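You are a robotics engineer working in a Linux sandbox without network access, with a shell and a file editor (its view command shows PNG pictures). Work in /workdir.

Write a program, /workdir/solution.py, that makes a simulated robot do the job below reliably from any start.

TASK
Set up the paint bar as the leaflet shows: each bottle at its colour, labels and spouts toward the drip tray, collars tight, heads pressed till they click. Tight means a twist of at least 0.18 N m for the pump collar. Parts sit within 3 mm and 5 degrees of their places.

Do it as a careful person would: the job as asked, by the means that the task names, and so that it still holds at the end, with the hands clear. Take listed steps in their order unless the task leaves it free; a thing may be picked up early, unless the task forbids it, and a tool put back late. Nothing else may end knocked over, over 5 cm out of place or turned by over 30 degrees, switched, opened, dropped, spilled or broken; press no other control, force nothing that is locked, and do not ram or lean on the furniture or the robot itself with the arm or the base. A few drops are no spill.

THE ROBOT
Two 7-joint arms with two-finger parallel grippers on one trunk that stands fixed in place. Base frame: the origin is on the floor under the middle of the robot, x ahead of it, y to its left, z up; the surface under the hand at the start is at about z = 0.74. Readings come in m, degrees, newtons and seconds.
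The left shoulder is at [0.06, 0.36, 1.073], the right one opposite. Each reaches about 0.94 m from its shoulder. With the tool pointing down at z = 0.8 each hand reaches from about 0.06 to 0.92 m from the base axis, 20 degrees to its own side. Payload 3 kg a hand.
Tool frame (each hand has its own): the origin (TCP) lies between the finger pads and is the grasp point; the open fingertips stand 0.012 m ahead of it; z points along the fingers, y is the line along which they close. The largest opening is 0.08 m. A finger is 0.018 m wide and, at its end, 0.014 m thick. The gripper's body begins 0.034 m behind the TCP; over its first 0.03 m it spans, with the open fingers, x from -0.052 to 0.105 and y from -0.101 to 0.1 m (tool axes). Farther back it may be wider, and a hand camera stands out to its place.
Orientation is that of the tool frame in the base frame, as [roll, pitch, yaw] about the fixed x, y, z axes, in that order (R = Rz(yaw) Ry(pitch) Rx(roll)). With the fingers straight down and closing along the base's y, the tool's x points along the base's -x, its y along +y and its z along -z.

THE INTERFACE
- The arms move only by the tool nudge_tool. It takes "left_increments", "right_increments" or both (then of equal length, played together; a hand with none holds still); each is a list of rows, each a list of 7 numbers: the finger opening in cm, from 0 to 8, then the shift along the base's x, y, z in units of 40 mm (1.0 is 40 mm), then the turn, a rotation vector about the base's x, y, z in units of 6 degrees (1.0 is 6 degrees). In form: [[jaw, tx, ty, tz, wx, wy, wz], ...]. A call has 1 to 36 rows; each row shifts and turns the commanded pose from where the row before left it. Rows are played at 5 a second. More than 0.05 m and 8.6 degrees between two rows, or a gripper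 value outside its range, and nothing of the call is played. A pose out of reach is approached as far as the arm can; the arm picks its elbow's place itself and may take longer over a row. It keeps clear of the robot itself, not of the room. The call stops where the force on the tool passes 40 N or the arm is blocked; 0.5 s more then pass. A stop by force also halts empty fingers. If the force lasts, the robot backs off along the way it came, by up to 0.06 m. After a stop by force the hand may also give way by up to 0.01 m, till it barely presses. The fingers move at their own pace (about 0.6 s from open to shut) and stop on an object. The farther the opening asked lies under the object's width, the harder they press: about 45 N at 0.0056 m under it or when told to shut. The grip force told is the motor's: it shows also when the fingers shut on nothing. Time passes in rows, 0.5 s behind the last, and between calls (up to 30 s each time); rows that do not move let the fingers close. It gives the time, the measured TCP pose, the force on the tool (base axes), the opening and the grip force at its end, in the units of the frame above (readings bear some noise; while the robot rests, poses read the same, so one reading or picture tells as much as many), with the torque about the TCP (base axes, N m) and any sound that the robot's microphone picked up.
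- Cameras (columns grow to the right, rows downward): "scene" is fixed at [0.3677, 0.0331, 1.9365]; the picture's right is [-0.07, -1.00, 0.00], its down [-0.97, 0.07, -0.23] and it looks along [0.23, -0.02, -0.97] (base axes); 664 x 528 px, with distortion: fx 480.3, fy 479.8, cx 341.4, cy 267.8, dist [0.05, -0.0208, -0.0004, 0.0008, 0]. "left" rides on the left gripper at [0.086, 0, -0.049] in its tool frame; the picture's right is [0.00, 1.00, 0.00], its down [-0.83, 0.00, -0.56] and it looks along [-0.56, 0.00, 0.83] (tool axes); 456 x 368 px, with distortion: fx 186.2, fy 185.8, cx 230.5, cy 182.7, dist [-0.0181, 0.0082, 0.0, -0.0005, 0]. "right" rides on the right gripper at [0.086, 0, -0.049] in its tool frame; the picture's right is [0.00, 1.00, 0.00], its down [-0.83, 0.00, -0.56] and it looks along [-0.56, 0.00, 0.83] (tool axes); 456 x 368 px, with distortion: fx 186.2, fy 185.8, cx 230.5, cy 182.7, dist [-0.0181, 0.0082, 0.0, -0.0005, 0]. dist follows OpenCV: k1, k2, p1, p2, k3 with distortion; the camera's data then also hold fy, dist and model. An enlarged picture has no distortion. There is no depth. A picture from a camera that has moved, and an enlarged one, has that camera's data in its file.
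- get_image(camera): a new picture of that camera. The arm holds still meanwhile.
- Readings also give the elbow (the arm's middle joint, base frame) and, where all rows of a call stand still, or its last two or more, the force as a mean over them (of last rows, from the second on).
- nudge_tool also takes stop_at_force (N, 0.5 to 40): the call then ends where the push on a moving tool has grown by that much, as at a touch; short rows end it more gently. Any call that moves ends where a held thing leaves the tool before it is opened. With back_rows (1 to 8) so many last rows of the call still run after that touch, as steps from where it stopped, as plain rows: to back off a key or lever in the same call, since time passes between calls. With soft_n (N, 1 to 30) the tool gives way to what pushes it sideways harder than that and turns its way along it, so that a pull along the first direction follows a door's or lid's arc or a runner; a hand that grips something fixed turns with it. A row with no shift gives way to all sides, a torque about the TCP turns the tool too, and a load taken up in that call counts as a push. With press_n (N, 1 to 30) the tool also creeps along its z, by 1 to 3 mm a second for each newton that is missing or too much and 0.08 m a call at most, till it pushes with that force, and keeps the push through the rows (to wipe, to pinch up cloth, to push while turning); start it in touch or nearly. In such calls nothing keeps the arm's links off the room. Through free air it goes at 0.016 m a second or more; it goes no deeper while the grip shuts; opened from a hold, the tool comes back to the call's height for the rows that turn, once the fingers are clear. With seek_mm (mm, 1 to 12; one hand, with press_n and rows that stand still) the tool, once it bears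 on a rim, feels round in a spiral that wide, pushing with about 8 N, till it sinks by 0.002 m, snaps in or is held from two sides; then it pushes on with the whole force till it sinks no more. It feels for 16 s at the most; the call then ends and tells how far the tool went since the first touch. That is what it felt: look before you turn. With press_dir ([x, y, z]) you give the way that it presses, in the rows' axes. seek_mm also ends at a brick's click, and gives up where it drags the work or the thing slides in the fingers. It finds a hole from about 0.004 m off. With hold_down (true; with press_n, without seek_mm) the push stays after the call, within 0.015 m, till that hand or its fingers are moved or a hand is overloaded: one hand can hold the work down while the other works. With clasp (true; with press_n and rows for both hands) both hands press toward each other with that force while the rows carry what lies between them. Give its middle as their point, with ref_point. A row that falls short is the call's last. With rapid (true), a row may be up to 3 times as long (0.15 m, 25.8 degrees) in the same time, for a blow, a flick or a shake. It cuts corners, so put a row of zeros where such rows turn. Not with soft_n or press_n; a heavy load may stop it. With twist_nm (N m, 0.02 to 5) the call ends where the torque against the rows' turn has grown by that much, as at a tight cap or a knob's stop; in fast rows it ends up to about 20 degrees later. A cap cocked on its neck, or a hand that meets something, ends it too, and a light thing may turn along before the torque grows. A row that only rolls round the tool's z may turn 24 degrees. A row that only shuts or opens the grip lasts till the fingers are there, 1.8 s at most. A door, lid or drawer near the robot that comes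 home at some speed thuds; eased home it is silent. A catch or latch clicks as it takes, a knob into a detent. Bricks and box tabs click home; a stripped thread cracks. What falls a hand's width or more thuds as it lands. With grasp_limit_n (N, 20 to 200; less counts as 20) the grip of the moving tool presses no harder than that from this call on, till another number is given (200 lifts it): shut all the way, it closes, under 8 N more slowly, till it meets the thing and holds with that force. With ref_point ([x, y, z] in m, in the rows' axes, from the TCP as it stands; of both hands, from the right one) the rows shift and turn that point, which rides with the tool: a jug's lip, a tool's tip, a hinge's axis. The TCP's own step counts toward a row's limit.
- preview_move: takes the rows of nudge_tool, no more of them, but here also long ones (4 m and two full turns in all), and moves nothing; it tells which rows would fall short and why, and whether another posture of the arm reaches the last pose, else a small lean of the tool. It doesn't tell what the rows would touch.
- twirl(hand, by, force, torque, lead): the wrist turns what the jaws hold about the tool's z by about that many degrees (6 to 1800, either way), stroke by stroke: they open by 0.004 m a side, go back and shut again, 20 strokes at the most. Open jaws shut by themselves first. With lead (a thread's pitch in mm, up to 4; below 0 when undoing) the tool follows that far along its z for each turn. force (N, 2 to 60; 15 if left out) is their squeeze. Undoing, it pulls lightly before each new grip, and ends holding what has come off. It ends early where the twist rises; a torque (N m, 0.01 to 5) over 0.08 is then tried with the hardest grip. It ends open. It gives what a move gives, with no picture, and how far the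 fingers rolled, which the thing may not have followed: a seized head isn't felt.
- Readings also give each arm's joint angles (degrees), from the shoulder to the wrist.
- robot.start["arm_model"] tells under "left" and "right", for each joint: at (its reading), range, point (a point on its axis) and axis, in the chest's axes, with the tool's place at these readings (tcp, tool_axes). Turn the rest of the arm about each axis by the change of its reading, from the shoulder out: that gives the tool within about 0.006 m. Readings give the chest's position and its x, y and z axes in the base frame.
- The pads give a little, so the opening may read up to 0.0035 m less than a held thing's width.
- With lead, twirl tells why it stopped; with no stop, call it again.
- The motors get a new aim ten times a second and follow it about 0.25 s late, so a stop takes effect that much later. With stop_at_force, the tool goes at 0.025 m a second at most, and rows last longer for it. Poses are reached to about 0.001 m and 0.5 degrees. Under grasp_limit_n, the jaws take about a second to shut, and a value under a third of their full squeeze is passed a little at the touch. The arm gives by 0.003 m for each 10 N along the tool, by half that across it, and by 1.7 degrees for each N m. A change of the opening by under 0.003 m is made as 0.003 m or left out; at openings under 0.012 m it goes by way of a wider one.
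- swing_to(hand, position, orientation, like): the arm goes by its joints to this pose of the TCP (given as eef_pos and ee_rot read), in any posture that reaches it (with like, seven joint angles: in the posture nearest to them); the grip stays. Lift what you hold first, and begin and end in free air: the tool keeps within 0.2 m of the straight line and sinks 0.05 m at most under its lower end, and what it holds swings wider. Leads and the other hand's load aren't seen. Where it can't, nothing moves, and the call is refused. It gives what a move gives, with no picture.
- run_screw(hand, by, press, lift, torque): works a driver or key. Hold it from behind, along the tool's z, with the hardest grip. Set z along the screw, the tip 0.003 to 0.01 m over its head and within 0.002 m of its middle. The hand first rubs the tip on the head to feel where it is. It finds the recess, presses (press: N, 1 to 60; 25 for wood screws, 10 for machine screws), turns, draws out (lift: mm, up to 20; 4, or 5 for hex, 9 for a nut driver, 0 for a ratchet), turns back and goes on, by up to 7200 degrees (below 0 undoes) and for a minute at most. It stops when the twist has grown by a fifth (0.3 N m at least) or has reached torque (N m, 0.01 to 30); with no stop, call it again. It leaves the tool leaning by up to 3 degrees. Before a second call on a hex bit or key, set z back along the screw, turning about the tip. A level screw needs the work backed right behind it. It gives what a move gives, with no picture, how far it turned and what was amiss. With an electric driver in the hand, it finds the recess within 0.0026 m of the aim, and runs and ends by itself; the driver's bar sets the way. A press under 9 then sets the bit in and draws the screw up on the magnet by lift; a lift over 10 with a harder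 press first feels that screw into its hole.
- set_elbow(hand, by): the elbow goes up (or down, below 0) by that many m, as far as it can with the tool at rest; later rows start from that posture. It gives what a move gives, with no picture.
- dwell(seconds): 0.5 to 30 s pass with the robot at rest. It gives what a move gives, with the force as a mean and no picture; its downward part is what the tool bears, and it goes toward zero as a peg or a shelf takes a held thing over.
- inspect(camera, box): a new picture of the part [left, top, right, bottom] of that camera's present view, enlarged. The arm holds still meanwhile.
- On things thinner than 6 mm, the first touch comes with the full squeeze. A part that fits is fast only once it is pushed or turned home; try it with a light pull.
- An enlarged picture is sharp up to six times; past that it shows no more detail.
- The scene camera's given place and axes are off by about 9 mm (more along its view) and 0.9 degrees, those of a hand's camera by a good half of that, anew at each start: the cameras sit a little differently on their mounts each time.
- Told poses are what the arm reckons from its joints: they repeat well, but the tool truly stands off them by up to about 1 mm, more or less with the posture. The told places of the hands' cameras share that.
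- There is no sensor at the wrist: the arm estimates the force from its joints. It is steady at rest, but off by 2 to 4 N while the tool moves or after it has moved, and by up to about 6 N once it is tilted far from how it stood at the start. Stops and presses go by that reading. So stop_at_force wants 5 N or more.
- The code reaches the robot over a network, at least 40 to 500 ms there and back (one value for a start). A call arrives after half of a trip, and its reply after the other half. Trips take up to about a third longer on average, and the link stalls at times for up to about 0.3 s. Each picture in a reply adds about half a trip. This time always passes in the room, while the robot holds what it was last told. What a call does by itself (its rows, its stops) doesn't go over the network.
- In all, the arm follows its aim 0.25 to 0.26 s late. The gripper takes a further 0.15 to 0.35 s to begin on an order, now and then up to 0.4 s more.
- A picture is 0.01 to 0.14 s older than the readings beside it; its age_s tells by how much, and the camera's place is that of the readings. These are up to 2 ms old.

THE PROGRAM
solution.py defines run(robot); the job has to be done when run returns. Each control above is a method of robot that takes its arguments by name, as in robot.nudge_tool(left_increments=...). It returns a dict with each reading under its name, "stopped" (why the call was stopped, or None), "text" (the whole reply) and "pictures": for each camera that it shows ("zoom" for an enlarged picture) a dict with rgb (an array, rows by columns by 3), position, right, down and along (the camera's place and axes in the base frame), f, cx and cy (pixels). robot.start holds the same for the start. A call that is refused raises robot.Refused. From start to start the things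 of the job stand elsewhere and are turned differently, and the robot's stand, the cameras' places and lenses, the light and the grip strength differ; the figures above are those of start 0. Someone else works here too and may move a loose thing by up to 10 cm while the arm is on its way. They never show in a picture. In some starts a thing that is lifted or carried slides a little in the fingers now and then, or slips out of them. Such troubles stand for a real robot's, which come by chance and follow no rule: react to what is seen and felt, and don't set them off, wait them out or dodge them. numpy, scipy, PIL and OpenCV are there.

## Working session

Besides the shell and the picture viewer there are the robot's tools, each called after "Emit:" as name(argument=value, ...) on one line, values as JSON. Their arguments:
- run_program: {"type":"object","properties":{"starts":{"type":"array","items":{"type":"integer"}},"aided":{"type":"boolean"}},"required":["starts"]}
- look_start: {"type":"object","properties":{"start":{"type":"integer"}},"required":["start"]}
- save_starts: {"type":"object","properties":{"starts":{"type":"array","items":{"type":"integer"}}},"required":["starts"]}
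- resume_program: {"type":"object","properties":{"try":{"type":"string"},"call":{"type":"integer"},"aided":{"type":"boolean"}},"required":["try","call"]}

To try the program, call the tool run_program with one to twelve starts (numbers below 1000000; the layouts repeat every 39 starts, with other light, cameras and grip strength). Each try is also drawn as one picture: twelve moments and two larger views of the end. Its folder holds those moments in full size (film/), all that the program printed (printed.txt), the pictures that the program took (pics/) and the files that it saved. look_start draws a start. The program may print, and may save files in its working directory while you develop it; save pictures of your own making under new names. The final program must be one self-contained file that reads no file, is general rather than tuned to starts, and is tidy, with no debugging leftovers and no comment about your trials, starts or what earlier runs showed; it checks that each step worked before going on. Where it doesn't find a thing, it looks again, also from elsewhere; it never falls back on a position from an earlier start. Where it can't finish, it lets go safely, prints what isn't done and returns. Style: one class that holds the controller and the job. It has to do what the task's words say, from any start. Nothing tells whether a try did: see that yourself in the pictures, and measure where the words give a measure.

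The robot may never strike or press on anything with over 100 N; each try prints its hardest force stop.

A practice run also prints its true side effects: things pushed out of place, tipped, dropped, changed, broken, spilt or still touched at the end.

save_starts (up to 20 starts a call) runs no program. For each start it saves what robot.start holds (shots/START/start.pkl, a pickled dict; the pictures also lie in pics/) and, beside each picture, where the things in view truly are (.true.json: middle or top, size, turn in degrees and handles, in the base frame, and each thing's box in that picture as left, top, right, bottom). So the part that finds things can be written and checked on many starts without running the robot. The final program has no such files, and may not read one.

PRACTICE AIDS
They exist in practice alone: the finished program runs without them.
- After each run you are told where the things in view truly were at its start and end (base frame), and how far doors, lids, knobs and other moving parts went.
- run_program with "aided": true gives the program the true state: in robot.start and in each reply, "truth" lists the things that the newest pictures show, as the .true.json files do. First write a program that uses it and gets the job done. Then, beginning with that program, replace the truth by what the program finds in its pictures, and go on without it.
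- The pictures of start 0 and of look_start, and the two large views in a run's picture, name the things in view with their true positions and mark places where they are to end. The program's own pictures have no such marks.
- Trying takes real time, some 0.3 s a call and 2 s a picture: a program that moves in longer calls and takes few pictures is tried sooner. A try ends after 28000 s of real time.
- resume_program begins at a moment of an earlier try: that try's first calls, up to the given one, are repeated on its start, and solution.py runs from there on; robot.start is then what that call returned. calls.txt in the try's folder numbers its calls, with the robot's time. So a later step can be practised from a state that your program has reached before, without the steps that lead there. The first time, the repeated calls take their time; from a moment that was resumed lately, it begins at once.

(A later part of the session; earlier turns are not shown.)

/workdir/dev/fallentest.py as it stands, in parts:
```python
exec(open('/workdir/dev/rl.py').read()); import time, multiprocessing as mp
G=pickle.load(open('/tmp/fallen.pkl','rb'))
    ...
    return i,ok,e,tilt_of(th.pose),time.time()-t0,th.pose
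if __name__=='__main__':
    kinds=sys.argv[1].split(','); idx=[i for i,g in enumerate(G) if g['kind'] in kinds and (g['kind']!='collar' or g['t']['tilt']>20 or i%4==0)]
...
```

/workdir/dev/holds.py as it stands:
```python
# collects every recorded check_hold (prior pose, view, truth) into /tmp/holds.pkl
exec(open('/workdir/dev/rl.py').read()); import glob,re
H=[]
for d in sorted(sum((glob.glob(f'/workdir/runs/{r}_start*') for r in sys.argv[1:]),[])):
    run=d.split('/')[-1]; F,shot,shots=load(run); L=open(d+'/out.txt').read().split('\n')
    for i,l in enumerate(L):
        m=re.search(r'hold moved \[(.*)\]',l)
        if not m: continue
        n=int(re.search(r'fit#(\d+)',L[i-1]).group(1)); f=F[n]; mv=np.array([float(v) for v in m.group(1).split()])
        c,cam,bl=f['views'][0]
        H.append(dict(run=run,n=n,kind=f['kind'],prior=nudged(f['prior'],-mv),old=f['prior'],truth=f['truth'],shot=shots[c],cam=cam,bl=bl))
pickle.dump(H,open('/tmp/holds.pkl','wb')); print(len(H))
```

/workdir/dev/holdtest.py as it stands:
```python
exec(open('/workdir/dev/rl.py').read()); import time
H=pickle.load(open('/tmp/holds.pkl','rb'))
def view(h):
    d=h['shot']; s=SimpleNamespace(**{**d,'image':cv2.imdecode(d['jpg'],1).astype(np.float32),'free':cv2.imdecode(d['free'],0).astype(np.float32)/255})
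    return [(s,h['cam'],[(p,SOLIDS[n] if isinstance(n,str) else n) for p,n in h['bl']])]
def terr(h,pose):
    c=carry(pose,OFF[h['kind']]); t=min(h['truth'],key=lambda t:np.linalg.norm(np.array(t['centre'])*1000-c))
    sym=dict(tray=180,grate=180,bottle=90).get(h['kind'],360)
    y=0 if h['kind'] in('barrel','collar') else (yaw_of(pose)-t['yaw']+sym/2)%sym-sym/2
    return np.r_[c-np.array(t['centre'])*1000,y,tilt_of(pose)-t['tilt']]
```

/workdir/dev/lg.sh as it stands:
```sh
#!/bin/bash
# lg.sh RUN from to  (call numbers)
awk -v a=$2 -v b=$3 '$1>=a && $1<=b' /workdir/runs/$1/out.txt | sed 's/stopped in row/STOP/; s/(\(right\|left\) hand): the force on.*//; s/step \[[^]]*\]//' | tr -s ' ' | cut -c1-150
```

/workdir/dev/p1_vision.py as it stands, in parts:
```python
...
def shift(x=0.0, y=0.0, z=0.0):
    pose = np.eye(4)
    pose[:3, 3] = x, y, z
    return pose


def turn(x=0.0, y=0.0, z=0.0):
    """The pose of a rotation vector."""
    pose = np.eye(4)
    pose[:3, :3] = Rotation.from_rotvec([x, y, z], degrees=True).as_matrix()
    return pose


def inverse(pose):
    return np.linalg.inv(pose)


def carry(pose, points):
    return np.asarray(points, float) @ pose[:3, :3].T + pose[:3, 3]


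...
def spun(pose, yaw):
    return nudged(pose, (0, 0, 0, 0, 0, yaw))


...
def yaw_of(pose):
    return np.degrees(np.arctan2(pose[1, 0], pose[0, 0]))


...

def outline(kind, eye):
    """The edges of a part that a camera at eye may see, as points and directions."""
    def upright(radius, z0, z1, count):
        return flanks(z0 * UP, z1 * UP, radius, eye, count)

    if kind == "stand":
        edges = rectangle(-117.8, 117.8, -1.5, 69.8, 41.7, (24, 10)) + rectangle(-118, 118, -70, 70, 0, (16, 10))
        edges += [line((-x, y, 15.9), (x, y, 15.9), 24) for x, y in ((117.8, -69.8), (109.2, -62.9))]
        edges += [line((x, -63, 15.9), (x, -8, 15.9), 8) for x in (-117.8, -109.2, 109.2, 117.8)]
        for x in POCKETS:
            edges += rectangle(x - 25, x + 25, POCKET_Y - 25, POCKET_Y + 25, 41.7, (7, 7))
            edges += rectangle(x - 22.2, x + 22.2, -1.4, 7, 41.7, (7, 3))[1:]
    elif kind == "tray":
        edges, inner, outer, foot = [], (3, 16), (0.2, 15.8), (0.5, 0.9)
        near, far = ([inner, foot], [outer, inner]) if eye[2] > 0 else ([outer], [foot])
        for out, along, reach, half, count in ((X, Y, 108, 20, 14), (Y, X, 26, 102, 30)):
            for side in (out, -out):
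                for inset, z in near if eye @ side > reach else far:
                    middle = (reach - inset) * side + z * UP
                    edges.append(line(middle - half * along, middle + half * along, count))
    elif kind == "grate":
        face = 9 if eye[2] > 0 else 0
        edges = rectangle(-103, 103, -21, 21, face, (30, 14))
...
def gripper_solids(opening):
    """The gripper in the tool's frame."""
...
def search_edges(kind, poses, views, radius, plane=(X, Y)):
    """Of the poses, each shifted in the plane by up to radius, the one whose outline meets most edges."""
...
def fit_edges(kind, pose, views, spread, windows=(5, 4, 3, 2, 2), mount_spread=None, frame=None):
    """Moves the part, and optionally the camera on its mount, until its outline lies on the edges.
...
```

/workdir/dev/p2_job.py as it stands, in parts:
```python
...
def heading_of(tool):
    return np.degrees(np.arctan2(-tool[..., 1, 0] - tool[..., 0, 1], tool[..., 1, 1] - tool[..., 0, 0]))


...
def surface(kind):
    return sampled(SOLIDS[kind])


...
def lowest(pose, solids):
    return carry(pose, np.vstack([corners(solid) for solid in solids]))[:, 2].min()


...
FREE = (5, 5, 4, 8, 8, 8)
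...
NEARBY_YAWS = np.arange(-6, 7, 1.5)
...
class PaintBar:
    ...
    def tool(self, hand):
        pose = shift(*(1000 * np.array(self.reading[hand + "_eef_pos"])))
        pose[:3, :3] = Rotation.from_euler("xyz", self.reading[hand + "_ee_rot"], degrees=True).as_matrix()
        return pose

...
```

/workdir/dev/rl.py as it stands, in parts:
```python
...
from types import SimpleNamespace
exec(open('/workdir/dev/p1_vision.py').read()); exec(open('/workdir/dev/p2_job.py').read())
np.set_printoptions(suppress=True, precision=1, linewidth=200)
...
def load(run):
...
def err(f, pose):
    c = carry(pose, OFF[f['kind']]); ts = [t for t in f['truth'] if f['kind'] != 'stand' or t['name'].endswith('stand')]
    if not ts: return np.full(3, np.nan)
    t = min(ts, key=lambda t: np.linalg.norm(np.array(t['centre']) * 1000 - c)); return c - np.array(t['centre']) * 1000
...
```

```bash
cd /workdir; dev/lg.sh 027_start19 50 150 | grep -v "joints\| stand n\|board\|leaflet\|bottle" | head -60; echo; dev/lg.sh 027_start56 108 215 | grep -v "joints" | head -70
```

```text
 50 96 fit#9 tray n8 q 0.73/0.69 at [795.3 505.5 739.9] 73.4 err [-0.7 -4.5 -0.1] dyaw 0.4 tilt 0.0/0
 50 96 fit#10 tray n8 q 0.72/0.69 at [795.4 505.5 739.9] 73.5 err [-0.6 -4.5 -0.1] dyaw 0.5 tilt 0.0/0
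 50 96 fit#11 grate n8 q 0.74/0.70 at [692.5 427.6 739.9] 92.9 err [-2.5 -0.4 0.4] dyaw -0.1 tilt 0.0/0
 50 96 fit#12 grate n8 q 0.76/0.75 at [692.8 423.2 740. ] 92.9 err [-2.2 -4.8 0.5] dyaw -0.1 tilt 0.0/0
 50 96 install tray3
 59 129 fit#21 tray n2 q 0.84/0.54 at [794.2 507.8 740.2] 72.9 err [-1.8 -2.2 0.2] dyaw -0.1 tilt 0.0/0
 59 129 fit#22 tray n2 q 0.97/0.86 at [795. 510.3 740.2] 72.8 err [-1. 0.3 0.2] dyaw -0.2 tilt 0.0/0
 59 129 take tray3 plan(left cost 2.0 at [ 0. 24.4 20. ] head 180 lean 0 yaw 180)
 61 135 fit#23 tray n1 q 0.65/0.36 at [795.9 510.1 740.1] 72.7 err [10.9 28.1 0.1] dyaw -0.3 tilt 0.0/0
 61 135 fit#24 tray n3 q 0.81/0.75 at [795.2 510.3 740.2] 72.9 err [10.2 28.3 0.2] dyaw -0.1 tilt 0.0/0
 65 141 . left 4 [771.2 517.8 760.3] F [0.5, -1.1, 0.6] T [0.3, 0.09, -0.05] w 0.0179 
 70 148 put tray3 left 180
 72 155 fit#25 tray n1 q 0.90/0.35 at [547.3 157.1 776.2] 98.1 err [-4.6 29.2 0.2] dyaw 0.1 tilt 0.6/0
 72 155 hold moved [ 0. -0.1 -0.4 -0.4 0.5 0. ]
 75 159 . left 4 [522.2 153.8 774.4] F [0.4, -2.1, 3.2] T [0.07, 0.04, -0.14] w 0.0023 
 76 160 . left 8 [522.3 154.6 773. ] F [0.3, -2.1, 2.3] T [0.58, 0.32, 0.04] w 0.0023 STOP 4 
 79 168 check_seat left tray3
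 83 174 fit#28 tray n2 q 0.57/0.43 at [546.1 158.6 750.1] 98.0 err [-4.9 30.6 -2.9] dyaw -0.0 tilt 0.0/2
 83 174 fit#29 tray n2 q 0.63/0.18 at [546.6 155.4 752.8] 98.2 err [-4.4 27.6 -0.2] dyaw 0.2 tilt 1.6/2
 83 174 fit#30 tray n2 q 0.56/0.38 at [546. 158.7 752.7] 98.3 err [-5. 30.5 -0.3] dyaw 0.3 tilt 1.6/2
 83 174 !! the tray doesn't sit right
 83 174 install tray3
 87 182 fit#31 tray n2 q 0.54/0.26 at [546.7 158. 750. ] 98.5 err [-4.3 30. -3. ] dyaw 0.5 tilt 0.0/2
 87 182 fit#32 tray n2 q 0.57/0.19 at [546.4 155.8 752.9] 98.2 err [-4.7 28. -0.1] dyaw 0.2 tilt 1.6/2
 87 182 fit#33 tray n2 q 0.53/0.25 at [545.7 160.2 752.9] 98.8 err [-5.3 32. -0.2] dyaw 0.8 tilt 1.6/2
 91 189 fit#34 tray n2 q 0.52/0.29 at [547.2 158.6 750. ] 98.7 err [-3.8 30.6 -3. ] dyaw 0.7 tilt 0.0/2
 91 189 fit#35 tray n2 q 0.60/0.18 at [546.4 156.4 752.9] 98.2 err [-4.6 28.6 -0.1] dyaw 0.2 tilt 1.6/2
 91 189 fit#36 tray n2 q 0.53/0.32 at [546.2 158.5 752.8] 99.2 err [-4.8 30.3 -0.2] dyaw 1.2 tilt 1.6/2
 91 189 !! the tray isn't where it was
 91 189 install tray3
 91 189 hunt tray3
 91 189 survey
111 226 fit#43 grate n8 q 0.77/0.75 at [692.8 423.8 739.9] 92.7 err [-2.2 -4.2 0.4] dyaw -0.3 tilt 0.0/0
111 226 fit#44 grate n8 q 0.78/0.76 at [692.8 423.8 739.9] 92.7 err [-2.2 -4.2 0.4] dyaw -0.3 tilt 0.0/0
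111 226 fit#57 grate n8 q 0.77/0.75 at [692.8 423.8 739.9] 92.7 err [-2.2 -4.2 0.4] dyaw -0.3 tilt 0.0/0
111 226 fit#58 grate n8 q 0.78/0.76 at [692.8 423.8 739.9] 92.7 err [-2.2 -4.2 0.4] dyaw -0.3 tilt 0.0/0
115 241 fit#65 tray n2 q 0.52/0.36 at [547.1 156.8 749.8] 98.6 err [-3.9 28.8 -3.2] dyaw 0.6 tilt 0.0/2
115 241 fit#66 tray n2 q 0.64/0.34 at [546.6 156.4 752.7] 98.1 err [-4.4 28.6 -0.3] dyaw 0.1 tilt 1.6/2
115 241 fit#67 tray n2 q 0.43/0.18 at [546.1 159.2 752.8] 98.7 err [-4.8 31. -0.2] dyaw 0.7 tilt 1.6/2
121 255 fit#68 tray n3 q 0.13/0.09 at [548.9 133.9 755.7] 7.1 err [ -2.5 6.1 -13.3] dyaw 89.1 tilt 176.9/2
121 255 fit#69 tray n3 q 0.89/0.80 at [550.3 128.2 753.3] 98.1 err [-0.7 0.4 0.3] dyaw 0.1 tilt 1.9/2
121 255 fit#70 tray n3 q 0.57/0.57 at [550.6 128.4 756.3] -79.3 err [-0.7 -0.6 3.2] dyaw 2.7 tilt 7.7/2
121 255 fit#71 tray n3 q 0.43/0.33 at [538.3 162.1 768.2] 91.5 err [-12.4 36.6 14.8] dyaw -6.5 tilt 17.8/2
121 255 fit#72 tray n3 q 0.43/0.39 at [534.5 134.4 785.1] 87.2 err [-16.5 9.8 31.4] dyaw -10.8 tilt 25.1/2
121 255 fit#73 tray n3 q 0.83/0.77 at [550.6 128.3 751.6] -81.5 err [-0.3 0.4 -1.4] dyaw 0.5 tilt 1.0/2
121 255 fit#74 tray n3 q 0.59/0.55 at [557.1 130.1 746.6] -82.4 err [ 4. 1.8 -6.7] dyaw -0.4 tilt 15.5/2
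121 255 fit#75 tray n3 q 0.47/0.47 at [556.1 130.1 767. ] -78.7 err [-0.3 0.9 11.8] dyaw 3.3 tilt 43.7/2
121 255 fit#76 tray n3 q 0.51/0.38 at [549.6 129.3 775.9] 95.7 err [ 6.6 2. 15.9] dyaw -2.3 tilt 83.2/2
121 255 fit#77 tray n3 q 0.94/0.74 at [551.4 129.4 768.5] -81.7 err [ 0.5 1.2 -0.5] dyaw 0.3 tilt 178.7/2
121 255 fit#78 tray n3 q 0.10/0.09 at [547.3 134.5 739.4] 8.0 err [ -3. 6.2 -13.7] dyaw 90.0 tilt 5.7/2
121 255 fit#79 tray n3 q 1.00/0.94 at [550.9 128.7 770.9] 98.1 err [-0.2 0.5 1.9] dyaw 0.1 tilt 177.6/2
121 255 fit#80 tray n3 q 0.60/0.58 at [550.6 126.9 772.7] -80.1 err [-0.6 -0. 3.8] dyaw 1.9 tilt 172.6/2
121 255 fit#81 tray n3 q 0.61/0.37 at [539.7 166.4 784.2] 90.4 err [-12.2 36.1 15.6] dyaw -7.6 tilt 162.0/2
121 255 fit#82 tray n3 q 0.40/0.36 at [534.1 140.9 799.9] 87.1 err [-16.6 9.6 31.7] dyaw -10.9 tilt 155.3/2
121 255 fit#83 tray n3 q 0.94/0.74 at [551.4 129.3 768.6] -81.7 err [ 0.4 1.2 -0.4] dyaw 0.3 tilt 178.8/2
121 255 fit#84 tray n3 q 0.65/0.56 at [553.9 130.3 762. ] -82.4 err [ 4.8 2.5 -6.8] dyaw -0.4 tilt 166.6/2
121 255 fit#85 tray n3 q 0.51/0.49 at [545. 128.2 777.3] -79.2 err [-0.6 1.2 10.4] dyaw 2.8 tilt 136.8/2
121 255 fit#86 tray n3 q 0.38/0.34 at [566.2 130.8 777.5] 95.5 err [ 7.3 2.1 15.5] dyaw -2.5 tilt 97.4/2
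121 255 fit#87 tray n3 q 0.82/0.79 at [550.9 128.3 751.7] -81.5 err [-0.2 0.4 -1.3] dyaw 0.5 tilt 0.7/2
131 292 fit#90 tray n3 q 0.95/0.90 at [550.9 129. 770.8] 98.2 err [-0.2 0.7 1.8] dyaw 0.2 tilt 177.8/2

112 238 fit#29 tray n2 q 0.78/0.47 at [804.5 378.3 740.1] 96.4 err [ 0.5 -3.7 0.1] dyaw 0.4 tilt 0.0/0
112 238 fit#30 tray n2 q 0.95/0.83 at [804.1 382.5 740.2] 96.4 err [0.1 0.5 0.2] dyaw 0.4 tilt 0.0/0
112 238 take tray3 plan(left cost 2.6 at [106.4 0. 20. ] head -90 lean 0 yaw 0)
114 242 fit#31 tray n1 q 0.82/0.66 at [804.4 382.9 740.2] 96.4 err [0.4 0.9 0.2] dyaw 0.4 tilt 0.1/0
114 242 fit#32 tray n3 q 0.93/0.90 at [804.1 382.8 740.3] 96.4 err [0.1 0.8 0.3] dyaw 0.4 tilt 0.0/0
116 246 . left 4 [791.8 488.7 760.1] F [1.2, 0.4, -0.7] T [0.06, 0.14, -0.12] w 0.0177 
120 253 put tray3 left 0
122 259 fit#33 tray n1 q 0.70/0.35 at [555.8 111.9 775.2] 77.0 err [ 1.4 -0.1 0.2] dyaw -0.0 tilt 2.7/1
122 259 hold moved [ 1.6 -0. -1.9 0.4 -2.6 0.2]
123 259 fit#34 stand n1 q 0.78/0.74 at [520.2 120. 740.2] 76.9 err [ 0.2 -0.1 0.2] dyaw -0.1 tilt 0.1/0
123 259 fit#35 stand n3 q 0.89/0.85 at [519.7 120. 740.1] 77.0 err [-0.3 0. 0.1] dyaw 0.0 tilt 0.0/0
127 266 . left 4 [578.3 216.2 775. ] F [1.7, -0.3, 3.6] T [-0.08, 0.16, -0.06] w 0.0024 
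128 267 . left 9 [578.3 216.2 774.9] F [0.3, 0.1, -0.9] T [0.06, 0.09, 0.02] w 0.0024 STOP 3 
134 282 fit#36 stand n2 q 0.90/0.86 at [519.8 120. 740.2] 77.1 err [-0.2 -0. 0.2] dyaw 0.1 tilt 0.0/0
134 282 fit#37 stand n2 q 0.90/0.86 at [519.8 120. 740.2] 77.1 err [-0.2 -0. 0.2] dyaw 0.1 tilt 0.0/0
138 290 fit#38 stand n2 q 0.88/0.85 at [519.6 119.4 739.9] 77.2 err [-0.4 -0.6 -0.1] dyaw 0.2 tilt 0.0/0
138 290 fit#39 stand n2 q 0.88/0.85 at [519.6 119.4 739.9] 77.2 err [-0.4 -0.6 -0.1] dyaw 0.2 tilt 0.0/0
140 295 fit#40 tray n1 q 0.72/0.35 at [555.6 111.7 773.2] 77.3 err [ 2.5 -0.4 -0.8] dyaw 0.3 tilt 1.0/3
140 295 hold moved [ 0.5 0.1 -1.1 0.6 -0.2 0.1]
141 295 fit#41 stand n1 q 0.88/0.76 at [520. 120. 739.9] 77.1 err [-0. -0. -0.1] dyaw 0.1 tilt 0.0/0
141 295 fit#42 stand n3 q 0.78/0.73 at [519.7 119.8 739.9] 77.1 err [-0.3 -0.2 -0.1] dyaw 0.1 tilt 0.0/0
143 299 . left 4 [577.3 215.8 775. ] F [-0.1, 0.0, 1.1] T [0.14, -0.04, -0.01] w 0.0024 STOP 4 
149 313 fit#43 stand n2 q 0.91/0.86 at [519.2 119.9 740.3] 77.3 err [ 0.2 -0.1 0.3] dyaw 0.3 tilt 0.0/0
149 313 fit#44 stand n2 q 0.91/0.86 at [519.2 119.9 740.3] 77.3 err [ 0.2 -0.1 0.3] dyaw 0.3 tilt 0.0/0
153 322 fit#45 stand n2 q 0.92/0.87 at [519.4 120. 740. ] 77.3 err [ 0.4 -0. 0. ] dyaw 0.3 tilt 0.0/0
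153 322 fit#46 stand n2 q 0.92/0.87 at [519.4 120. 740. ] 77.3 err [ 0.4 -0. 0. ] dyaw 0.3 tilt 0.0/0
155 326 fit#47 tray n1 q 0.74/0.35 at [555.2 112.1 776.2] 77.5 err [ 2.2 0.1 -0.8] dyaw 0.5 tilt 0.1/3
155 326 hold moved [ 0.3 -0. -0.3 0.1 -0.2 0. ]
156 326 fit#48 stand n1 q 0.81/0.78 at [519.6 120.3 740.2] 77.2 err [0.6 0.3 0.2] dyaw 0.2 tilt 0.2/0
156 326 fit#49 stand n3 q 0.87/0.83 at [519.4 120.1 740. ] 77.2 err [0.4 0.1 0. ] dyaw 0.2 tilt 0.0/0
160 333 . left 4 [576.5 216.3 774.8] F [-0.3, 0.0, -0.1] T [-0.09, -0.1, -0.01] w 0.0024 STOP 4 
166 347 fit#50 stand n2 q 0.91/0.86 at [519.3 119.8 740.1] 77.3 err [ 0.3 -0.2 0.1] dyaw 0.3 tilt 0.0/0
166 347 fit#51 stand n2 q 0.91/0.86 at [519.3 119.8 740.1] 77.3 err [ 0.3 -0.2 0.1] dyaw 0.3 tilt 0.0/0
170 356 fit#52 stand n2 q 0.91/0.85 at [519.3 119.9 740.1] 77.3 err [ 0.3 -0.1 0.1] dyaw 0.3 tilt 0.0/0
170 356 fit#53 stand n2 q 0.91/0.85 at [519.3 119.9 740.1] 77.3 err [ 0.3 -0.1 0.1] dyaw 0.3 tilt 0.0/0
172 360 fit#54 tray n1 q 0.73/0.35 at [554.8 111.3 775.7] 77.7 err [ 2.7 0.3 -0.3] dyaw 0.7 tilt 0.2/3
172 360 hold moved [ 0.3 -0. -0.2 0.1 -0.1 0.1]
173 360 fit#55 stand n1 q 0.81/0.77 at [519.2 120.1 740.2] 77.2 err [0.2 0. 0.2] dyaw 0.2 tilt 0.1/0
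173 360 fit#56 stand n3 q 0.89/0.85 at [519.2 120. 740.2] 77.3 err [ 0.3 -0. 0.2] dyaw 0.3 tilt 0.0/0
175 364 . left 4 [577.1 216. 774.5] F [-0.6, -0.2, -0.9] T [0.17, -0.07, -0.05] w 0.0024 STOP 4 
177 370 !! the tray doesn't go into its place
177 370 set_down left tray3
177 370 put tray3 left
179 376 fit#57 tray n1 q 0.79/0.35 at [804.2 382.3 775.4] 96.4 err [ 2.2 0.3 -0.6] dyaw 0.4 tilt 0.1/3
179 376 hold moved [-0. -0. 0. -0. -0.1 -0. ]
183 382 . left 7 [790.9 488.2 762.6] F [-1.9, -0.3, -0.7] T [0.06, -0.08, 0.13] w 0.0024 
184 384 . left 9 [792.3 488.7 761.6] F [-0.3, 0.0, 0.3] T [0.01, 0.06, 0.0] w 0.0024 STOP 5 
186 388 install tray3
190 398 fit#58 stand n2 q 0.94/0.90 at [518.9 120.2 740.3] 77.5 err [-0.1 0.2 0.3] dyaw -0.5 tilt 0.0/0
190 398 fit#59 stand n2 q 0.94/0.90 at [518.9 120.2 740.3] 77.5 err [-0.1 0.2 0.3] dyaw -0.5 tilt 0.0/0
194 405 fit#60 tray n2 q 0.85/0.76 at [804.3 383.2 740.4] 95.7 err [2.3 0.2 0.4] dyaw -0.3 tilt 0.4/0
194 405 fit#61 tray n2 q 0.96/0.89 at [801.6 382.9 740.3] 95.7 err [-0.4 -0.1 0.3] dyaw -0.3 tilt 0.4/0
194 405 take tray3 plan(left cost 2.5 at [106.4 0. 20. ] head -90 lean 0 yaw 0)
196 409 fit#62 tray n1 q 0.74/0.57 at [801.6 383. 740.2] 95.7 err [-0.4 -0. 0.2] dyaw -0.3 tilt 0.4/0
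196 409 fit#63 tray n3 q 0.90/0.87 at [801.7 383. 740.2] 95.7 err [-0.4 -0. 0.2] dyaw -0.3 tilt 0.4/0
200 415 . left 4 [791. 489. 760.1] F [0.2, 0.7, -1.0] T [-0.06, 0.07, 0.07] w 0.018 
205 423 put tray3 left 0
207 430 fit#64 tray n1 q 0.71/0.35 at [554.8 112.1 774.7] 77.6 err [0.5 0. 0.7] dyaw -0.4 tilt 2.0/1
207 430 hold moved [ 1.7 0. -1.8 0.6 -2.2 0.3]
208 430 fit#65 stand n1 q 0.76/0.73 at [518.7 120.1 740.4] 77.3 err [-0.3 0. 0.4] dyaw -0.7 tilt 0.1/0
208 430 fit#66 stand n3 q 0.94/0.92 at [518.8 120.2 740.3] 77.5 err [-0.2 0.2 0.3] dyaw -0.5 tilt 0.0/0
210 434 . left 4 [576.1 215.6 772.7] F [1.8, -1.2, -1.5] T [0.07, 0.09, -0.04] w 0.0024 
211 435 . left 8 [576.3 215.6 771.2] F [0.5, 0.0, -0.2] T [0.06, 0.11, 0.11] w 0.0024 STOP 5 
214 443 check_seat left tray3
```

```bash
cd /workdir; dev/lg.sh 027_start52 280 640 | grep -v "joints\| stand n\|board\|leaflet\|collar\|tray\|grate" | awk '!/fit#/ || /n1 / || NR%4==0' | head -150
```

```text
280 584 take blue bottle6 plan(left cost 0.9 at [ 0. 0. 104.] head -120 lean 0 yaw 0)
282 586 fit#144 bottle n1 q 0.91/0.84 at [575.7 466.8 739.3] 150.7 err [ 0.5 -0.4 -0.7] dyaw -0.3 tilt 0.3/0
286 592 . left 7 [575.7 466.5 843.1] F [-0.6, -0.1, 0.6] T [0.12, 0.1, 0.27] w 0.05 
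291 599 put blue bottle6 left 0
292 602 . left 36 [557.4 400.5 997.7] F [-1.0, 0.7, 0.9] T [-0.04, -0.08, 0.05] w 0.0 STOP 11 (left hand): the held thing left the tool; the commanded
292 602 !! the blue bottle has slipped out of the fingers
294 606 install blue bottle6
294 606 hunt blue bottle6
294 606 survey
317 646 fit#153 bottle n8 q 0.87/0.81 at [564. 256.5 740.1] 60.3 err [-0. 0.5 0.1] dyaw -1.7 tilt 0.0/0
325 664 fit#163 bottle n3 q 0.26/0.20 at [461.4 332. 742.8] -83.3 err [ 2.2 -12.2 34.8] dyaw 0.7 tilt 1.1/90
337 690 fit#169 bottle n3 q 0.71/0.64 at [454.4 400.9 764.2] 6.0 err [0.3 0.2 0.1] dyaw 0.0 tilt 90.1/90
337 690 find_label left blue bottle6
337 690 plan_pass blue bottle6 
337 690 -> plan(left cost 0.0 at [ 0. 0. 44.] head -0 lean 90 yaw 0) | plan(right cost 0.0 at [ 0. 0. 104.] head 150 lean 0 yaw 0)
347 719 . swing_to []
347 719 take blue bottle6 plan(left cost 0.0 at [ 0. 0. 44.] head -0 lean 90 yaw 0)
349 723 fit#172 bottle n1 q 0.64/0.48 at [454.7 400.7 764.2] 94.6 err [ 0.5 0. -0. ] dyaw -1.4 tilt 90.2/90
353 730 . left 10 [459.3 357.3 764.6] F [-1.6, -0.2, -0.1] T [0.02, -0.23, 0.23] w 0.0698 
358 738 pass_over blue bottle6 plan(left cost 0.0 at [ 0. 0. 44.] head -0 lean 90 yaw 0) plan(right cost 0.0 at [ 0. 0. 104.] head 150 lean 0 yaw 0)
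360 744 meet blue bottle6 plan(left cost 0.0 at [ 0. 0. 44.] head -0 lean 90 yaw 0) plan(right cost 0.0 at [ 0. 0. 104.] head 150 lean 0 yaw 0)
361 747 . swing_to []
362 750 . swing_to []
373 766 . right 7 [ 493.8 -73. 1179.2] F [1.1, -1.2, 1.0] T [0.11, -0.32, -0.13] w 0.05 
381 780 . swing_to []
383 785 . swing_to []
383 785 put blue bottle6 right 0
386 794 fit#176 bottle n1 q 0.80/0.75 at [486.1 158.1 801.9] -55.4 err [-0.3 0.7 -1.1] dyaw -0.4 tilt 0.8/0
386 794 hold moved [-0.7 -0.6 0.5 -0.5 0.3 0.2]
391 802 . right 12 [488.1 159.4 858.8] F [2.1, 1.5, 0.1] T [-0.03, 0.06, -0.06] w 0.026 
392 804 . right 7 [488.4 159.3 854.5] F [2.0, 1.2, 6.6] T [-0.13, 0.08, -0.04] w 0.026 
405 830 fit#183 bottle n1 q 0.87/0.77 at [487.1 159.2 802.1] -55.2 err [-0.9 0.4 -0.9] dyaw -0.2 tilt 0.2/0
405 830 hold moved [ 0. -0. 0.1 0. -0. 0.2]
409 836 . right 12 [487.9 158.9 858.4] F [0.3, 0.7, -1.0] T [-0.01, -0.07, -0.07] w 0.026 
410 839 . right 7 [488.4 160.3 854.3] F [-1.6, 0.0, 4.5] T [-0.28, 0.1, -0.13] w 0.026 
421 862 fit#190 bottle n1 q 0.87/0.77 at [487.9 159. 802.7] -55.3 err [-0.4 1. -1.3] dyaw -0.3 tilt 0.3/1
421 862 hold moved [-0. -0.4 0.1 -0.2 0. 0.1]
426 870 . right 12 [488.3 159.4 858. ] F [1.0, -0.3, -1.0] T [0.01, 0.04, 0.07] w 0.026 
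427 872 . right 7 [488.3 159.8 854.5] F [0.7, 0.8, 4.6] T [-0.13, 0.11, 0.02] w 0.026 
438 896 fit#197 bottle n1 q 0.85/0.76 at [488. 158.6 802.4] -55.5 err [-0.2 0.7 -0.6] dyaw 0.5 tilt 0.2/0
438 896 hold moved [ 0.1 -0.1 0. 0. -0. 0.1]
443 903 . right 12 [488.2 159.4 858.4] F [1.5, 1.3, -0.8] T [-0.16, 0.09, 0.11] w 0.026 
444 905 . right 7 [488.7 159.8 854.4] F [1.0, 2.1, 5.2] T [-0.38, 0.14, 0.09] w 0.026 
445 908 !! the blue bottle doesn't go into its place
445 908 set_down right blue bottle6
448 920 . right 11 [ 380.1 -399.9 842.6] F [1.1, 1.6, -0.2] T [-0.21, -0.08, -0.06] w 0.026 STOP 11 
450 924 install blue bottle6
450 924 hunt blue bottle6
450 924 survey
473 966 fit#215 bottle n8 q 0.86/0.81 at [564. 256.9 740. ] 61.1 err [0. 0.9 0. ] dyaw -0.9 tilt 0.0/0
492 1012 fit#221 bottle n3 q 0.81/0.78 at [ 379.7 -400.3 740. ] -56.0 err [-0.2 0.6 -0. ] dyaw -0.0 tilt 0.2/0
492 1012 find_label right blue bottle6
498 1023 take blue bottle6 plan(right cost 1.5 at [ 0. 0. 106.3] head 150 lean 15 yaw 0)
500 1027 fit#224 bottle n1 q 0.94/0.86 at [ 379.5 -399.9 740. ] -56.1 err [-0.4 0.9 0. ] dyaw -0.1 tilt 0.2/0
502 1031 . right 6 [ 379.6 -400.4 846.6] F [0.5, 0.6, 1.5] T [-0.1, -0.12, 0.04] w 0.05 
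505 1036 put blue bottle6 right 0
507 1044 fit#226 bottle n1 q 0.67/0.51 at [487.6 159.4 799.8] -55.7 err [-0.4 0.7 -0.3] dyaw 3.3 tilt 0.6/0
507 1044 hold moved [ 0.2 0.7 -2.5 0.5 -0.1 -0.1]
510 1048 . right 12 [487.6 159.9 888.3] F [1.5, 1.1, -1.0] T [-0.08, 0.03, 0.06] w 0.0256 STOP 5 
521 1072 fit#233 bottle n1 q 0.66/0.49 at [488.1 159.6 802.7] -55.4 err [-0. 0.4 -0.3] dyaw 3.6 tilt 0.2/0
521 1072 hold moved [ 0. 0.3 0.1 0.2 -0. -0.1]
526 1079 . right 12 [488. 159.8 888.4] F [1.7, -0.2, -1.0] T [0.14, -0.07, 0.02] w 0.0256 STOP 5 
537 1102 fit#240 bottle n1 q 0.70/0.53 at [489. 158.5 802. ] -55.6 err [ 0.8 0.6 -0. ] dyaw 3.4 tilt 0.2/1
537 1102 hold moved [-0. -0. 0. 0.1 0. -0.1]
542 1109 . right 12 [487.8 159.7 888. ] F [1.1, 0.6, -0.8] T [0.16, -0.17, 0.01] w 0.0256 STOP 6 
553 1132 fit#247 bottle n1 q 0.73/0.55 at [487.4 159.3 802.8] -55.3 err [ 0.3 0.1 -0.2] dyaw 3.7 tilt 0.2/0
553 1132 hold moved [-0. 0.4 0.1 0.3 0. -0.2]
558 1138 . right 12 [488.2 160.4 887.8] F [1.2, 0.4, -1.7] T [0.02, 0.06, 0.04] w 0.0256 STOP 5 
559 1140 !! the blue bottle doesn't go into its place
559 1140 set_down right blue bottle6
559 1140 put blue bottle6 right
561 1148 fit#250 bottle n1 q 0.74/0.54 at [ 379.1 -400.4 776.9] -56.0 err [ 0.2 0.2 -0.1] dyaw 3.0 tilt 0.4/0
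561 1148 hold moved [-0.4 0.4 0. 0.2 0.2 -0.2]
563 1152 . right 7 [ 378.9 -399.6 852.2] F [1.5, 0.6, -2.7] T [0.0, -0.03, -0.01] w 0.0256 
564 1154 . right 9 [ 379. -399.9 849. ] F [2.5, -0.3, -1.2] T [0.09, -0.02, 0.07] w 0.0256 STOP 5 
566 1157 install blue bottle6
578 1182 find_label right blue bottle6
585 1196 take blue bottle6 plan(right cost 1.5 at [ 0. 0. 106.3] head 150 lean 15 yaw 0)
587 1200 fit#256 bottle n1 q 0.95/0.88 at [ 379. -400.3 740. ] -59.0 err [0.1 0.5 0. ] dyaw 0.0 tilt 0.2/0
591 1207 . right 6 [ 379.1 -401.2 846.8] F [2.0, -0.5, 1.0] T [0.0, -0.02, -0.04] w 0.0496 
596 1214 put blue bottle6 right 0
599 1223 fit#258 bottle n1 q 0.86/0.75 at [486.4 159.3 802.4] -55.7 err [-0.3 -0.1 0.4] dyaw 0.3 tilt 0.6/0
599 1223 hold moved [-0.4 0.3 -0. 0.3 0.2 -0. ]
604 1231 . right 12 [487.1 159.8 861.4] F [0.9, 0.9, -1.7] T [0.01, -0.11, -0.07] w 0.026 
605 1233 . right 7 [488. 159. 858.] F [0.7, 1.0, -1.2] T [-0.1, -0.13, -0.06] w 0.026 STOP 7 
607 1236 check_seat right blue bottle6
613 1248 fit#262 bottle n3 q 0.89/0.84 at [487.7 159.7 751.8] -55.2 err [-0. 0.4 -0.2] dyaw 0.8 tilt 0.4/0
613 1248 find_label right blue bottle6
613 1248 install green bottle7
624 1270 fit#266 bottle n2 q 0.90/0.83 at [564.2 256.1 739.9] 62.0 err [ 0.1 0.2 -0.1] dyaw -0.0 tilt 0.0/0
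624 1270 find_label left green bottle7
631 1286 take green bottle7 plan(left cost 0.1 at [ 0. 0. 104.] head -90 lean 0 yaw 0)
634 1293 fit#267 bottle n1 q 0.88/0.78 at [563.8 255.8 739.8] -28.2 err [-0.1 0.2 -0.2] dyaw -0.2 tilt 0.3/0
634 1293 fit#268 bottle n3 q 0.83/0.77 at [564.1 256.2 739.7] -27.9 err [ 0.1 0.2 -0.3] dyaw 0.1 tilt 0.0/0
638 1299 . left 7 [563.5 256.2 843.8] F [-1.6, -0.3, 0.4] T [0.3, -0.13, 0.26] w 0.05 
```

```bash
cd /workdir; for i in 1 2 3; do cp dev/p${i}_*.py dev/v3_p$i.py; done; cat dev/ed.py; python3 dev/holds.py 023 025 027; cat > /tmp/h.py <<'E'
exec(open('/workdir/dev/holdtest.py').read()); import multiprocessing as mp
src=open('/workdir/dev/p1_vision.py').read()
def variant(v):
    s=src
    if 'f' in v: s=s.replace('(0.5, 0.9)','(0.25, 1.2)')
    if 'i' in v: s=s.replace('[outer, inner])','[outer])')
    exec(s[s.index('def outline'):s.index('# ----',s.index('def outline'))],globals())
def hold(h,v):
    kind=h['kind']; views=view(h); pose=h['prior']; tool=h['shot']['tool']
    level, windows = shift(*tool[:3, 3]) @ turn(z=heading_of(tool)), (8, 6, 4, 3, 2, 2)
    depth = carry(pose, surface(kind))[:, 2].max() - lowest(tool, gripper_solids(0))
    spins, play = ((0, -4, 4, -8, 8), 2) if kind == "head" or (kind=='bottle' and 's' in v) else ((0,), 0.7)
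    best = fit_edges(kind, pose, views, (0.7, 0.5, 0.5, 1, 1, 0.7), windows, frame=tool)
    nod = 3 if 'p' not in v or kind=='head' else 1
    for pitches in ((0,), (-6, 6, -12, 12))[:2 if nod==3 else 1]:
        for drop, pitch, spin in itertools.product(np.arange(0, min(depth - 1, 28), 3), pitches, spins):
            guess = shift(z=-drop) @ level @ turn(y=pitch) @ inverse(level) @ pose @ turn(z=spin)
            found = fit_edges(kind, guess, views, (0.7, 0.5, 2, 1, nod, play), windows, frame=level)
            found.share -= 0.04 + (drop + abs(pitch)) / 120
            best = max(best, found, key=lambda found: found.share)
        if best.share > 0.72: break
    return best
def one(a):
    i,v=a; cv2.setNumThreads(1); variant(v); b=hold(H[i],v); return np.r_[terr(H[i],b.pose),b.share]
if __name__=='__main__':
    kind=sys.argv[1]; idx=[i for i,h in enumerate(H) if h['kind']==kind and h['truth']]; vs=sys.argv[2:]
    with mp.Pool(2) as P: R={v:np.array(P.map(one,[(i,v) for i in idx])) for v in vs}
    pr=np.array([terr(H[i],H[i]['prior']) for i in idx]); ok=np.abs(pr[:,:2]).max(1)<10
    print('prior',np.sqrt((pr[ok]**2).mean(0)).round(2).tolist())
    for v in vs: print(v,np.sqrt((R[v][ok]**2).mean(0)).round(2).tolist(),'max',np.abs(R[v][ok]).max(0).round(1).tolist(), 'min q',R[v][:,5].min().round(2))
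    for k,i in enumerate(idx):
        if any(np.abs(R[v][k,:5]).max()>1.9 for v in vs): print(H[i]['run'],H[i]['n'],pr[k],*[R[v][k] for v in vs],sep=' | ')
E
python3 /tmp/h.py tray - p pf pfi
```

```text
def edit(p, pairs):
    s=open(p).read()
    for a,b in pairs:
        assert s.count(a)==1,(s.count(a),a)
        s=s.replace(a,b)
    open(p,'w').write(s)
430
prior [0.97, 0.71, 1.53, 0.39, 1.15]
- [1.11, 0.98, 1.37, 0.38, 2.55, 0.85] max [2.7, 4.2, 5.5, 1.0, 12.3, 1.0] min q 0.63
p [1.07, 0.69, 1.01, 0.49, 1.04, 0.83] max [2.7, 1.5, 4.2, 1.3, 3.0, 1.0] min q 0.5
pf [1.08, 0.63, 0.99, 0.49, 1.03, 0.84] max [2.8, 1.4, 4.3, 1.3, 3.0, 1.0] min q 0.52
pfi [1.29, 0.69, 1.1, 0.52, 0.83, 0.91] max [3.5, 1.9, 3.1, 1.2, 2.2, 1.0] min q 0.64
025_start17 | 33 | [-0.6  0.6  1.6  0.1 -0.6] | [ 2.2  0.1 -5.5 -0.  12.3  0.7] | [-0.5  0.7  0.4  0.1 -0.8  0.5] | [-0.6  0.6  0.5  0.  -0.8  0.5] | [-0.7  0.6  0.5  0.  -0.8  0.6]
027_start14 | 25 | [-0.2  0.2  2.8  0.2 -0.8] | [-0.   0.5  0.6  0.   2.1  0.7] | [-0.1  0.3  0.3  0.1 -0.2  0.6] | [-0.1  0.5  0.2  0.1 -0.2  0.6] | [0.  0.5 0.1 0.1 0.2 0.8]
027_start19 | 25 | [-4.7 29.3  0.6  0.1  0.2] | [-4.6 29.2  0.2  0.1  0.6  0.9] | [-4.6 29.2  0.2  0.1  0.6  0.9] | [-4.6 29.2  0.2  0.1  0.6  0.9] | [-4.7 29.2  0.3  0.   0.2  1. ]
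027_start56 | 33 | [ 0.2 -0.1  2.1 -0.2 -0.7] | [ 1.4 -0.2  0.2 -0.   1.6  0.7] | [ 1.5 -0.3 -4.2  0.3  0.   0.7] | [ 1.5 -0.1 -4.3  0.3 -0.   0.7] | [-0.4  0.2  0.5 -0.5 -0.3  0.6]
027_start56 | 40 | [ 2.1 -0.4  0.3  0.2 -2.6] | [ 2.6 -0.4 -0.8  0.3 -2.1  0.8] | [ 2.6 -0.4 -0.8  0.3 -2.1  0.8] | [ 2.6 -0.3 -0.8  0.3 -2.   0.7] | [ 3.3 -0.4 -2.2  0.7 -1.6  0.9]
027_start56 | 47 | [ 1.9  0.1 -0.5  0.5 -2.8] | [ 2.2  0.  -0.9  0.6 -2.9  0.8] | [ 2.2  0.  -0.9  0.6 -2.9  0.8] | [ 2.2  0.2 -0.8  0.6 -2.9  0.8] | [ 3.1  0.1 -2.3  1.  -2.1  0.9]
027_start56 | 54 | [ 2.5  0.3 -0.1  0.6 -2.9] | [ 2.7  0.3 -0.3  0.7 -2.9  0.7] | [ 2.7  0.3 -0.3  0.7 -2.9  0.7] | [ 2.8  0.4 -0.3  0.7 -2.8  0.8] | [ 3.5  0.3 -1.6  1.1 -2.1  0.9]
027_start56 | 57 | [ 2.2  0.3 -0.6  0.4 -2.9] | [ 2.2  0.2 -0.5  0.3 -3.   0.8] | [ 2.2  0.2 -0.5  0.3 -3.   0.8] | [ 2.2  0.3 -0.5  0.3 -3.   0.8] | [ 2.9  0.5 -1.8  0.7 -2.2  0.9]
027_start56 | 64 | [-0.9  0.1  2.5 -0.7 -0.7] | [ 0.5  0.   0.7 -0.4  0.9  0.7] | [-2.3  0.4  0.2 -1.3 -0.1  0.7] | [-2.3  0.4  0.2 -1.3 -0.1  0.7] | [-2.   0.3 -0.3 -1.2 -0.5  0.7]
027_start7 | 25 | [ 0.2  0.7 -0.1 -0.2  0.1] | [-0.2  0.7  0.6  0.4  1.1  0.9] | [-0.2  0.7  0.6  0.4  1.1  0.9] | [0.  0.2 1.5 0.2 0.7 0.9] | [ 0.2  0.1 -3.1 -0.   0.7  0.9]
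027_start9 | 25 | [-0.8 -2.9  1.8  0.3 -1. ] | [-1.  -4.2 -4.3  0.3  5.4  0.6] | [-0.6 -1.4 -1.5  1.1  0.2  0.5] | [-0.6 -1.4 -1.4  1.1  0.1  0.5] | [-0.7 -1.9 -2.4  0.9 -0.6  0.8]
```

```bash
cd /workdir; cat > /tmp/t.py <<'E'
exec(open('/workdir/dev/rl.py').read()); import multiprocessing as mp, glob
src=open('/workdir/dev/p1_vision.py').read()
def variant(v):
    s=src
    if 'f' in v: s=s.replace('(0.5, 0.9)','(0.25, 1.2)')
    if 'i' in v: s=s.replace('[outer, inner])','[outer])')
    exec(s[s.index('def outline'):s.index('# ----',s.index('def outline'))],globals())
vs=['-','f','fi']
def run1(run):
    cv2.setNumThreads(1); F,shot,shots=load(run); out=[]
    for key,g in itertools.groupby(F.values(),key=lambda f:(f['kind'],tuple(v[0] for v in f['views']))):
        g=list(g); f=g[0]
        if key[0]!='tray' or len(key[1])!=2 or not f['truth']: continue
        t=f['truth'][0]; sp=tuple(f['args'][0][0]); views=f['V'](); row=[]
        if sp==FREE or np.linalg.norm(err(f,f['prior']))>12: continue
        for v in vs:
            variant(v)
            starts=[x['prior'] for x in g] if len(g)==3 else [f['prior'],search_edges('tray',[spun(f['prior'],y) for y in NEARBY_YAWS],views,12)]
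            b=max((fit_edges('tray',s,views,sp) for s in starts),key=lambda b:b.share)
            row.append(np.r_[err(f,b.pose),(yaw_of(b.pose)-t['yaw']+90)%180-90,b.share,b.weakest])
        out.append((run,f['n'],len(g)==3,t['tilt'],t['centre'][2],row))
    return out
if __name__=='__main__':
    with mp.Pool(2) as P: R=sum(P.map(run1,[d.split('/')[-1] for d in sorted(glob.glob('/workdir/runs/02[357]_start*'))],1),[])
    for seated in (False,True):
        E=np.array([r[5] for r in R if r[2]==seated and r[3]==0])
        for k,v in enumerate(vs): print(seated,len(E),v,np.sqrt((E[:,k]**2).mean(0)).round(2).tolist(),np.abs(E[:,k,:4]).max(0).round(1).tolist(),E[:,k,4:].min(0).round(2).tolist())
    for r in R:
        if r[3] or any(np.abs(x[:3]).max()>1.8 or abs(x[3])>.8 or x[4]<.65 for x in r[5]): print(*r[:5],*[x.round(2).tolist() for x in r[5]],sep=' | ')
E
time python3 /tmp/t.py; python3 /tmp/h.py bottle - p ps; python3 /tmp/h.py grate - p;  python3 /tmp/h.py barrel - p;  python3 /tmp/h.py collar - p
```

```text
False 29 - [0.58, 0.65, 0.16, 0.27, 0.95, 0.86] [1.4, 2.8, 0.3, 0.5] [0.85, 0.62]
False 29 f [0.54, 0.89, 0.16, 0.27, 0.95, 0.86] [1.2, 3.3, 0.3, 0.6] [0.86, 0.61]
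False 29 fi [0.49, 0.93, 0.16, 0.27, 0.98, 0.88] [1.1, 3.5, 0.3, 0.6] [0.87, 0.64]
True 57 - [0.83, 0.47, 0.14, 0.37, 0.91, 0.82] [2.3, 1.4, 0.3, 0.8] [0.78, 0.43]
True 57 f [0.8, 0.44, 0.14, 0.39, 0.89, 0.82] [2.4, 1.4, 0.3, 0.8] [0.73, 0.44]
True 57 fi [0.98, 0.43, 0.71, 0.41, 0.91, 0.8] [4.0, 1.3, 3.1, 1.2] [0.74, 0.61]
023_start16 | 27 | False | 0 | 0.748 | [-0.51, -2.82, 0.16, -0.07, 0.92, 0.81] | [-0.46, -2.83, 0.19, -0.07, 0.86, 0.82] | [-0.27, -2.9, 0.31, -0.1, 0.96, 0.82]
027_start14 | 28 | True | 0 | 0.758 | [1.62, 0.57, 0.14, -0.62, 0.79, 0.68] | [1.6, 0.55, 0.11, -0.62, 0.75, 0.63] | [0.08, 0.32, 3.14, -1.15, 0.74, 0.68]
027_start14 | 59 | True | 0 | 0.758 | [-0.53, 0.47, -0.32, -0.76, 0.82, 0.72] | [-0.53, 0.47, -0.32, -0.76, 0.82, 0.72] | [-0.45, 0.42, -0.17, -0.83, 0.85, 0.63]
027_start85 | 28 | True | 0 | 0.758 | [-2.31, -1.39, -0.21, 0.52, 0.78, 0.43] | [-2.37, -1.37, -0.21, 0.55, 0.77, 0.44] | [-2.15, -1.33, -0.13, 0.57, 0.83, 0.62]
027_start9 | 21 | False | 0 | 0.748 | [-0.87, -0.07, 0.24, -0.43, 0.85, 0.63] | [-1.21, -3.29, 0.19, -0.4, 0.91, 0.75] | [-1.13, -3.5, 0.3, -0.38, 0.93, 0.69]
027_start9 | 28 | True | 7 | 0.761 | [0.83, -1.87, 0.3, 0.64, 0.63, 0.45] | [-1.18, -1.89, 0.17, -0.37, 0.66, 0.53] | [-0.14, -2.74, -2.72, 0.04, 0.65, 0.64]
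027_start9 | 31 | True | 7 | 0.761 | [-0.69, -1.5, 0.34, -0.28, 0.71, 0.57] | [0.0, -3.3, -2.83, 0.0, 0.57, 0.49] | [0.54, -1.75, -2.8, 0.05, 0.54, 0.53]
027_start9 | 68 | True | 0 | 0.758 | [-1.19, 0.11, 0.14, 0.03, 0.93, 0.83] | [-1.19, 0.1, 0.14, 0.02, 0.88, 0.83] | [-3.89, 0.79, 2.93, -0.08, 0.83, 0.79]
027_start9 | 82 | True | 0 | 0.758 | [-1.2, 0.09, 0.13, 0.06, 0.93, 0.8] | [-1.19, 0.07, 0.13, 0.05, 0.88, 0.8] | [-3.97, 0.73, 2.92, -0.08, 0.86, 0.83]
prior [0.51, 0.5, 0.61, 0.94, 0.28]
- [0.49, 0.49, 0.48, 0.91, 0.42, 0.87] max [1.2, 1.3, 1.3, 3.8, 0.9, 1.0] min q 0.61
p [0.5, 0.49, 0.83, 0.9, 0.44, 0.87] max [1.2, 1.3, 6.7, 3.8, 1.3, 1.0] min q 0.63
ps [0.49, 0.49, 0.49, 0.69, 0.42, 0.88] max [1.2, 1.3, 1.3, 3.1, 0.9, 1.0] min q 0.74
023_start5 | 82 | [-0.2 -0.3 -0.7  0.4  0.4] | [-0.5 -0.7 -0.5  0.5  0.2  0.8] | [-0.5 -0.7 -0.5  0.5  0.2  0.8] | [-0.2 -1.2 -0.3  3.1  0.6  0.8]
027_start12 | 76 | [-0.2 -0.3  0.1 -0.4  0.3] | [-0.6  0.1  0.1 -0.3  0.1  0.8] | [-0.6  0.1  0.1 -0.3  0.1  0.8] | [-0.6  0.4 -0.  -1.9  0.2  0.8]
027_start52 | 226 | [-0.5  0.5  2.3  3.4  0.2] | [-0.4  0.8 -0.3  3.3  0.6  0.6] | [-0.4  0.7 -0.3  3.3  0.5  0.6] | [-0.8  0.1  0.8 -0.4  0.4  0.8]
027_start52 | 233 | [-0.   0.3 -0.4  3.7  0.1] | [ 0.   0.4 -0.3  3.6  0.2  0.7] | [ 0.   0.4 -0.3  3.6  0.2  0.7] | [-0.5  0.  -0.2  0.   0.4  0.8]
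027_start52 | 240 | [ 0.8  0.7 -0.   3.5 -0.7] | [ 0.8  0.6 -0.   3.4 -0.8  0.7] | [ 0.8  0.6 -0.   3.4 -0.8  0.7] | [ 0.4  0.2  0.9 -0.1 -0.5  0.8]
027_start52 | 247 | [ 0.3  0.  -0.3  3.9  0.1] | [ 0.4  0.2 -0.2  3.8  0.2  0.8] | [ 0.4  0.2 -0.2  3.8  0.2  0.8] | [-0.1 -0.  -0.1  1.5  0.4  0.8]
027_start52 | 250 | [ 0.4  0.  -0.1  3.2  0.2] | [ 0.2  0.2 -0.1  2.9  0.4  0.8] | [ 0.2  0.2 -0.1  2.9  0.4  0.8] | [ 0.  -0.1  0.   1.3  0.4  0.8]
027_start56 | 93 | [ 0.1 -0.4  0.3  0.4  0.1] | [ 0.4 -0.4  0.2  0.3  0.1  0.9] | [ 0.4 -0.4  0.2  0.3  0.1  0.9] | [ 0.4 -0.1  0.1  2.2  0.2  0.9]
027_start9 | 127 | [-0.7  0.6 -0.8  0.4  0.2] | [-0.1 -0.3 -0.6  0.5  0.4  0.7] | [ 1.   0.  -6.7  0.4  1.3  0.7] | [-0.1 -0.3 -0.6  0.5  0.4  0.7]
prior [0.54, 0.45, 1.1, 0.35, 0.33]
- [0.47, 0.46, 0.41, 0.36, 0.39, 0.92] max [0.9, 1.3, 0.9, 0.7, 0.9, 1.0] min q 0.82
p [0.47, 0.46, 0.41, 0.36, 0.39, 0.92] max [0.9, 1.3, 0.9, 0.7, 0.9, 1.0] min q 0.81
prior [0.8, 0.6, 5.98, 0.0, 0.85]
- [0.66, 0.65, 0.46, 0.0, 0.6, 0.89] max [3.1, 2.1, 1.1, 0.0, 4.1, 1.0] min q 0.69
p [0.81, 0.61, 0.55, 0.0, 0.84, 0.89] max [5.7, 1.6, 2.7, 0.0, 6.8, 1.0] min q 0.69
025_start42 | 164 | [-5.6 -0.5  2.6  0.  -6.8] | [-0.6  0.3 -0.6  0.  -0.3  0.7] | [-5.7 -0.6  2.7  0.  -6.8  0.7]
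027_start12 | 113 | [-0.6  0.9 -0.4  0.   0.2] | [-3.1  2.1  0.2  0.   4.1  0.7] | [-0.8  0.9 -0.3  0.   0.3  0.7]
prior [0.54, 0.58, 0.72, 0.0, 0.71]
- [0.57, 0.62, 0.48, 0.0, 0.45, 0.98] max [1.4, 1.9, 1.3, 0.0, 1.4, 1.0] min q 0.73
p [0.56, 0.62, 0.48, 0.0, 0.6, 0.98] max [1.4, 1.9, 1.3, 0.0, 3.6, 1.0] min q 0.54
025_start45 | 155 | [-0.1  2.  -1.1  0.  -0.7] | [-0.   1.9 -0.7  0.  -0.3  1. ] | [-0.   1.9 -0.7  0.  -0.3  1. ]
025_start47 | 175 | [-0.8 -0.4  0.2  0.  -3.8] | [-1.1 -0.6  0.4  0.   0.4  1. ] | [-0.9 -0.9  0.3  0.  -3.6  0.5]
real	0m12.315s
user	0m21.996s
sys	0m0.563s
```

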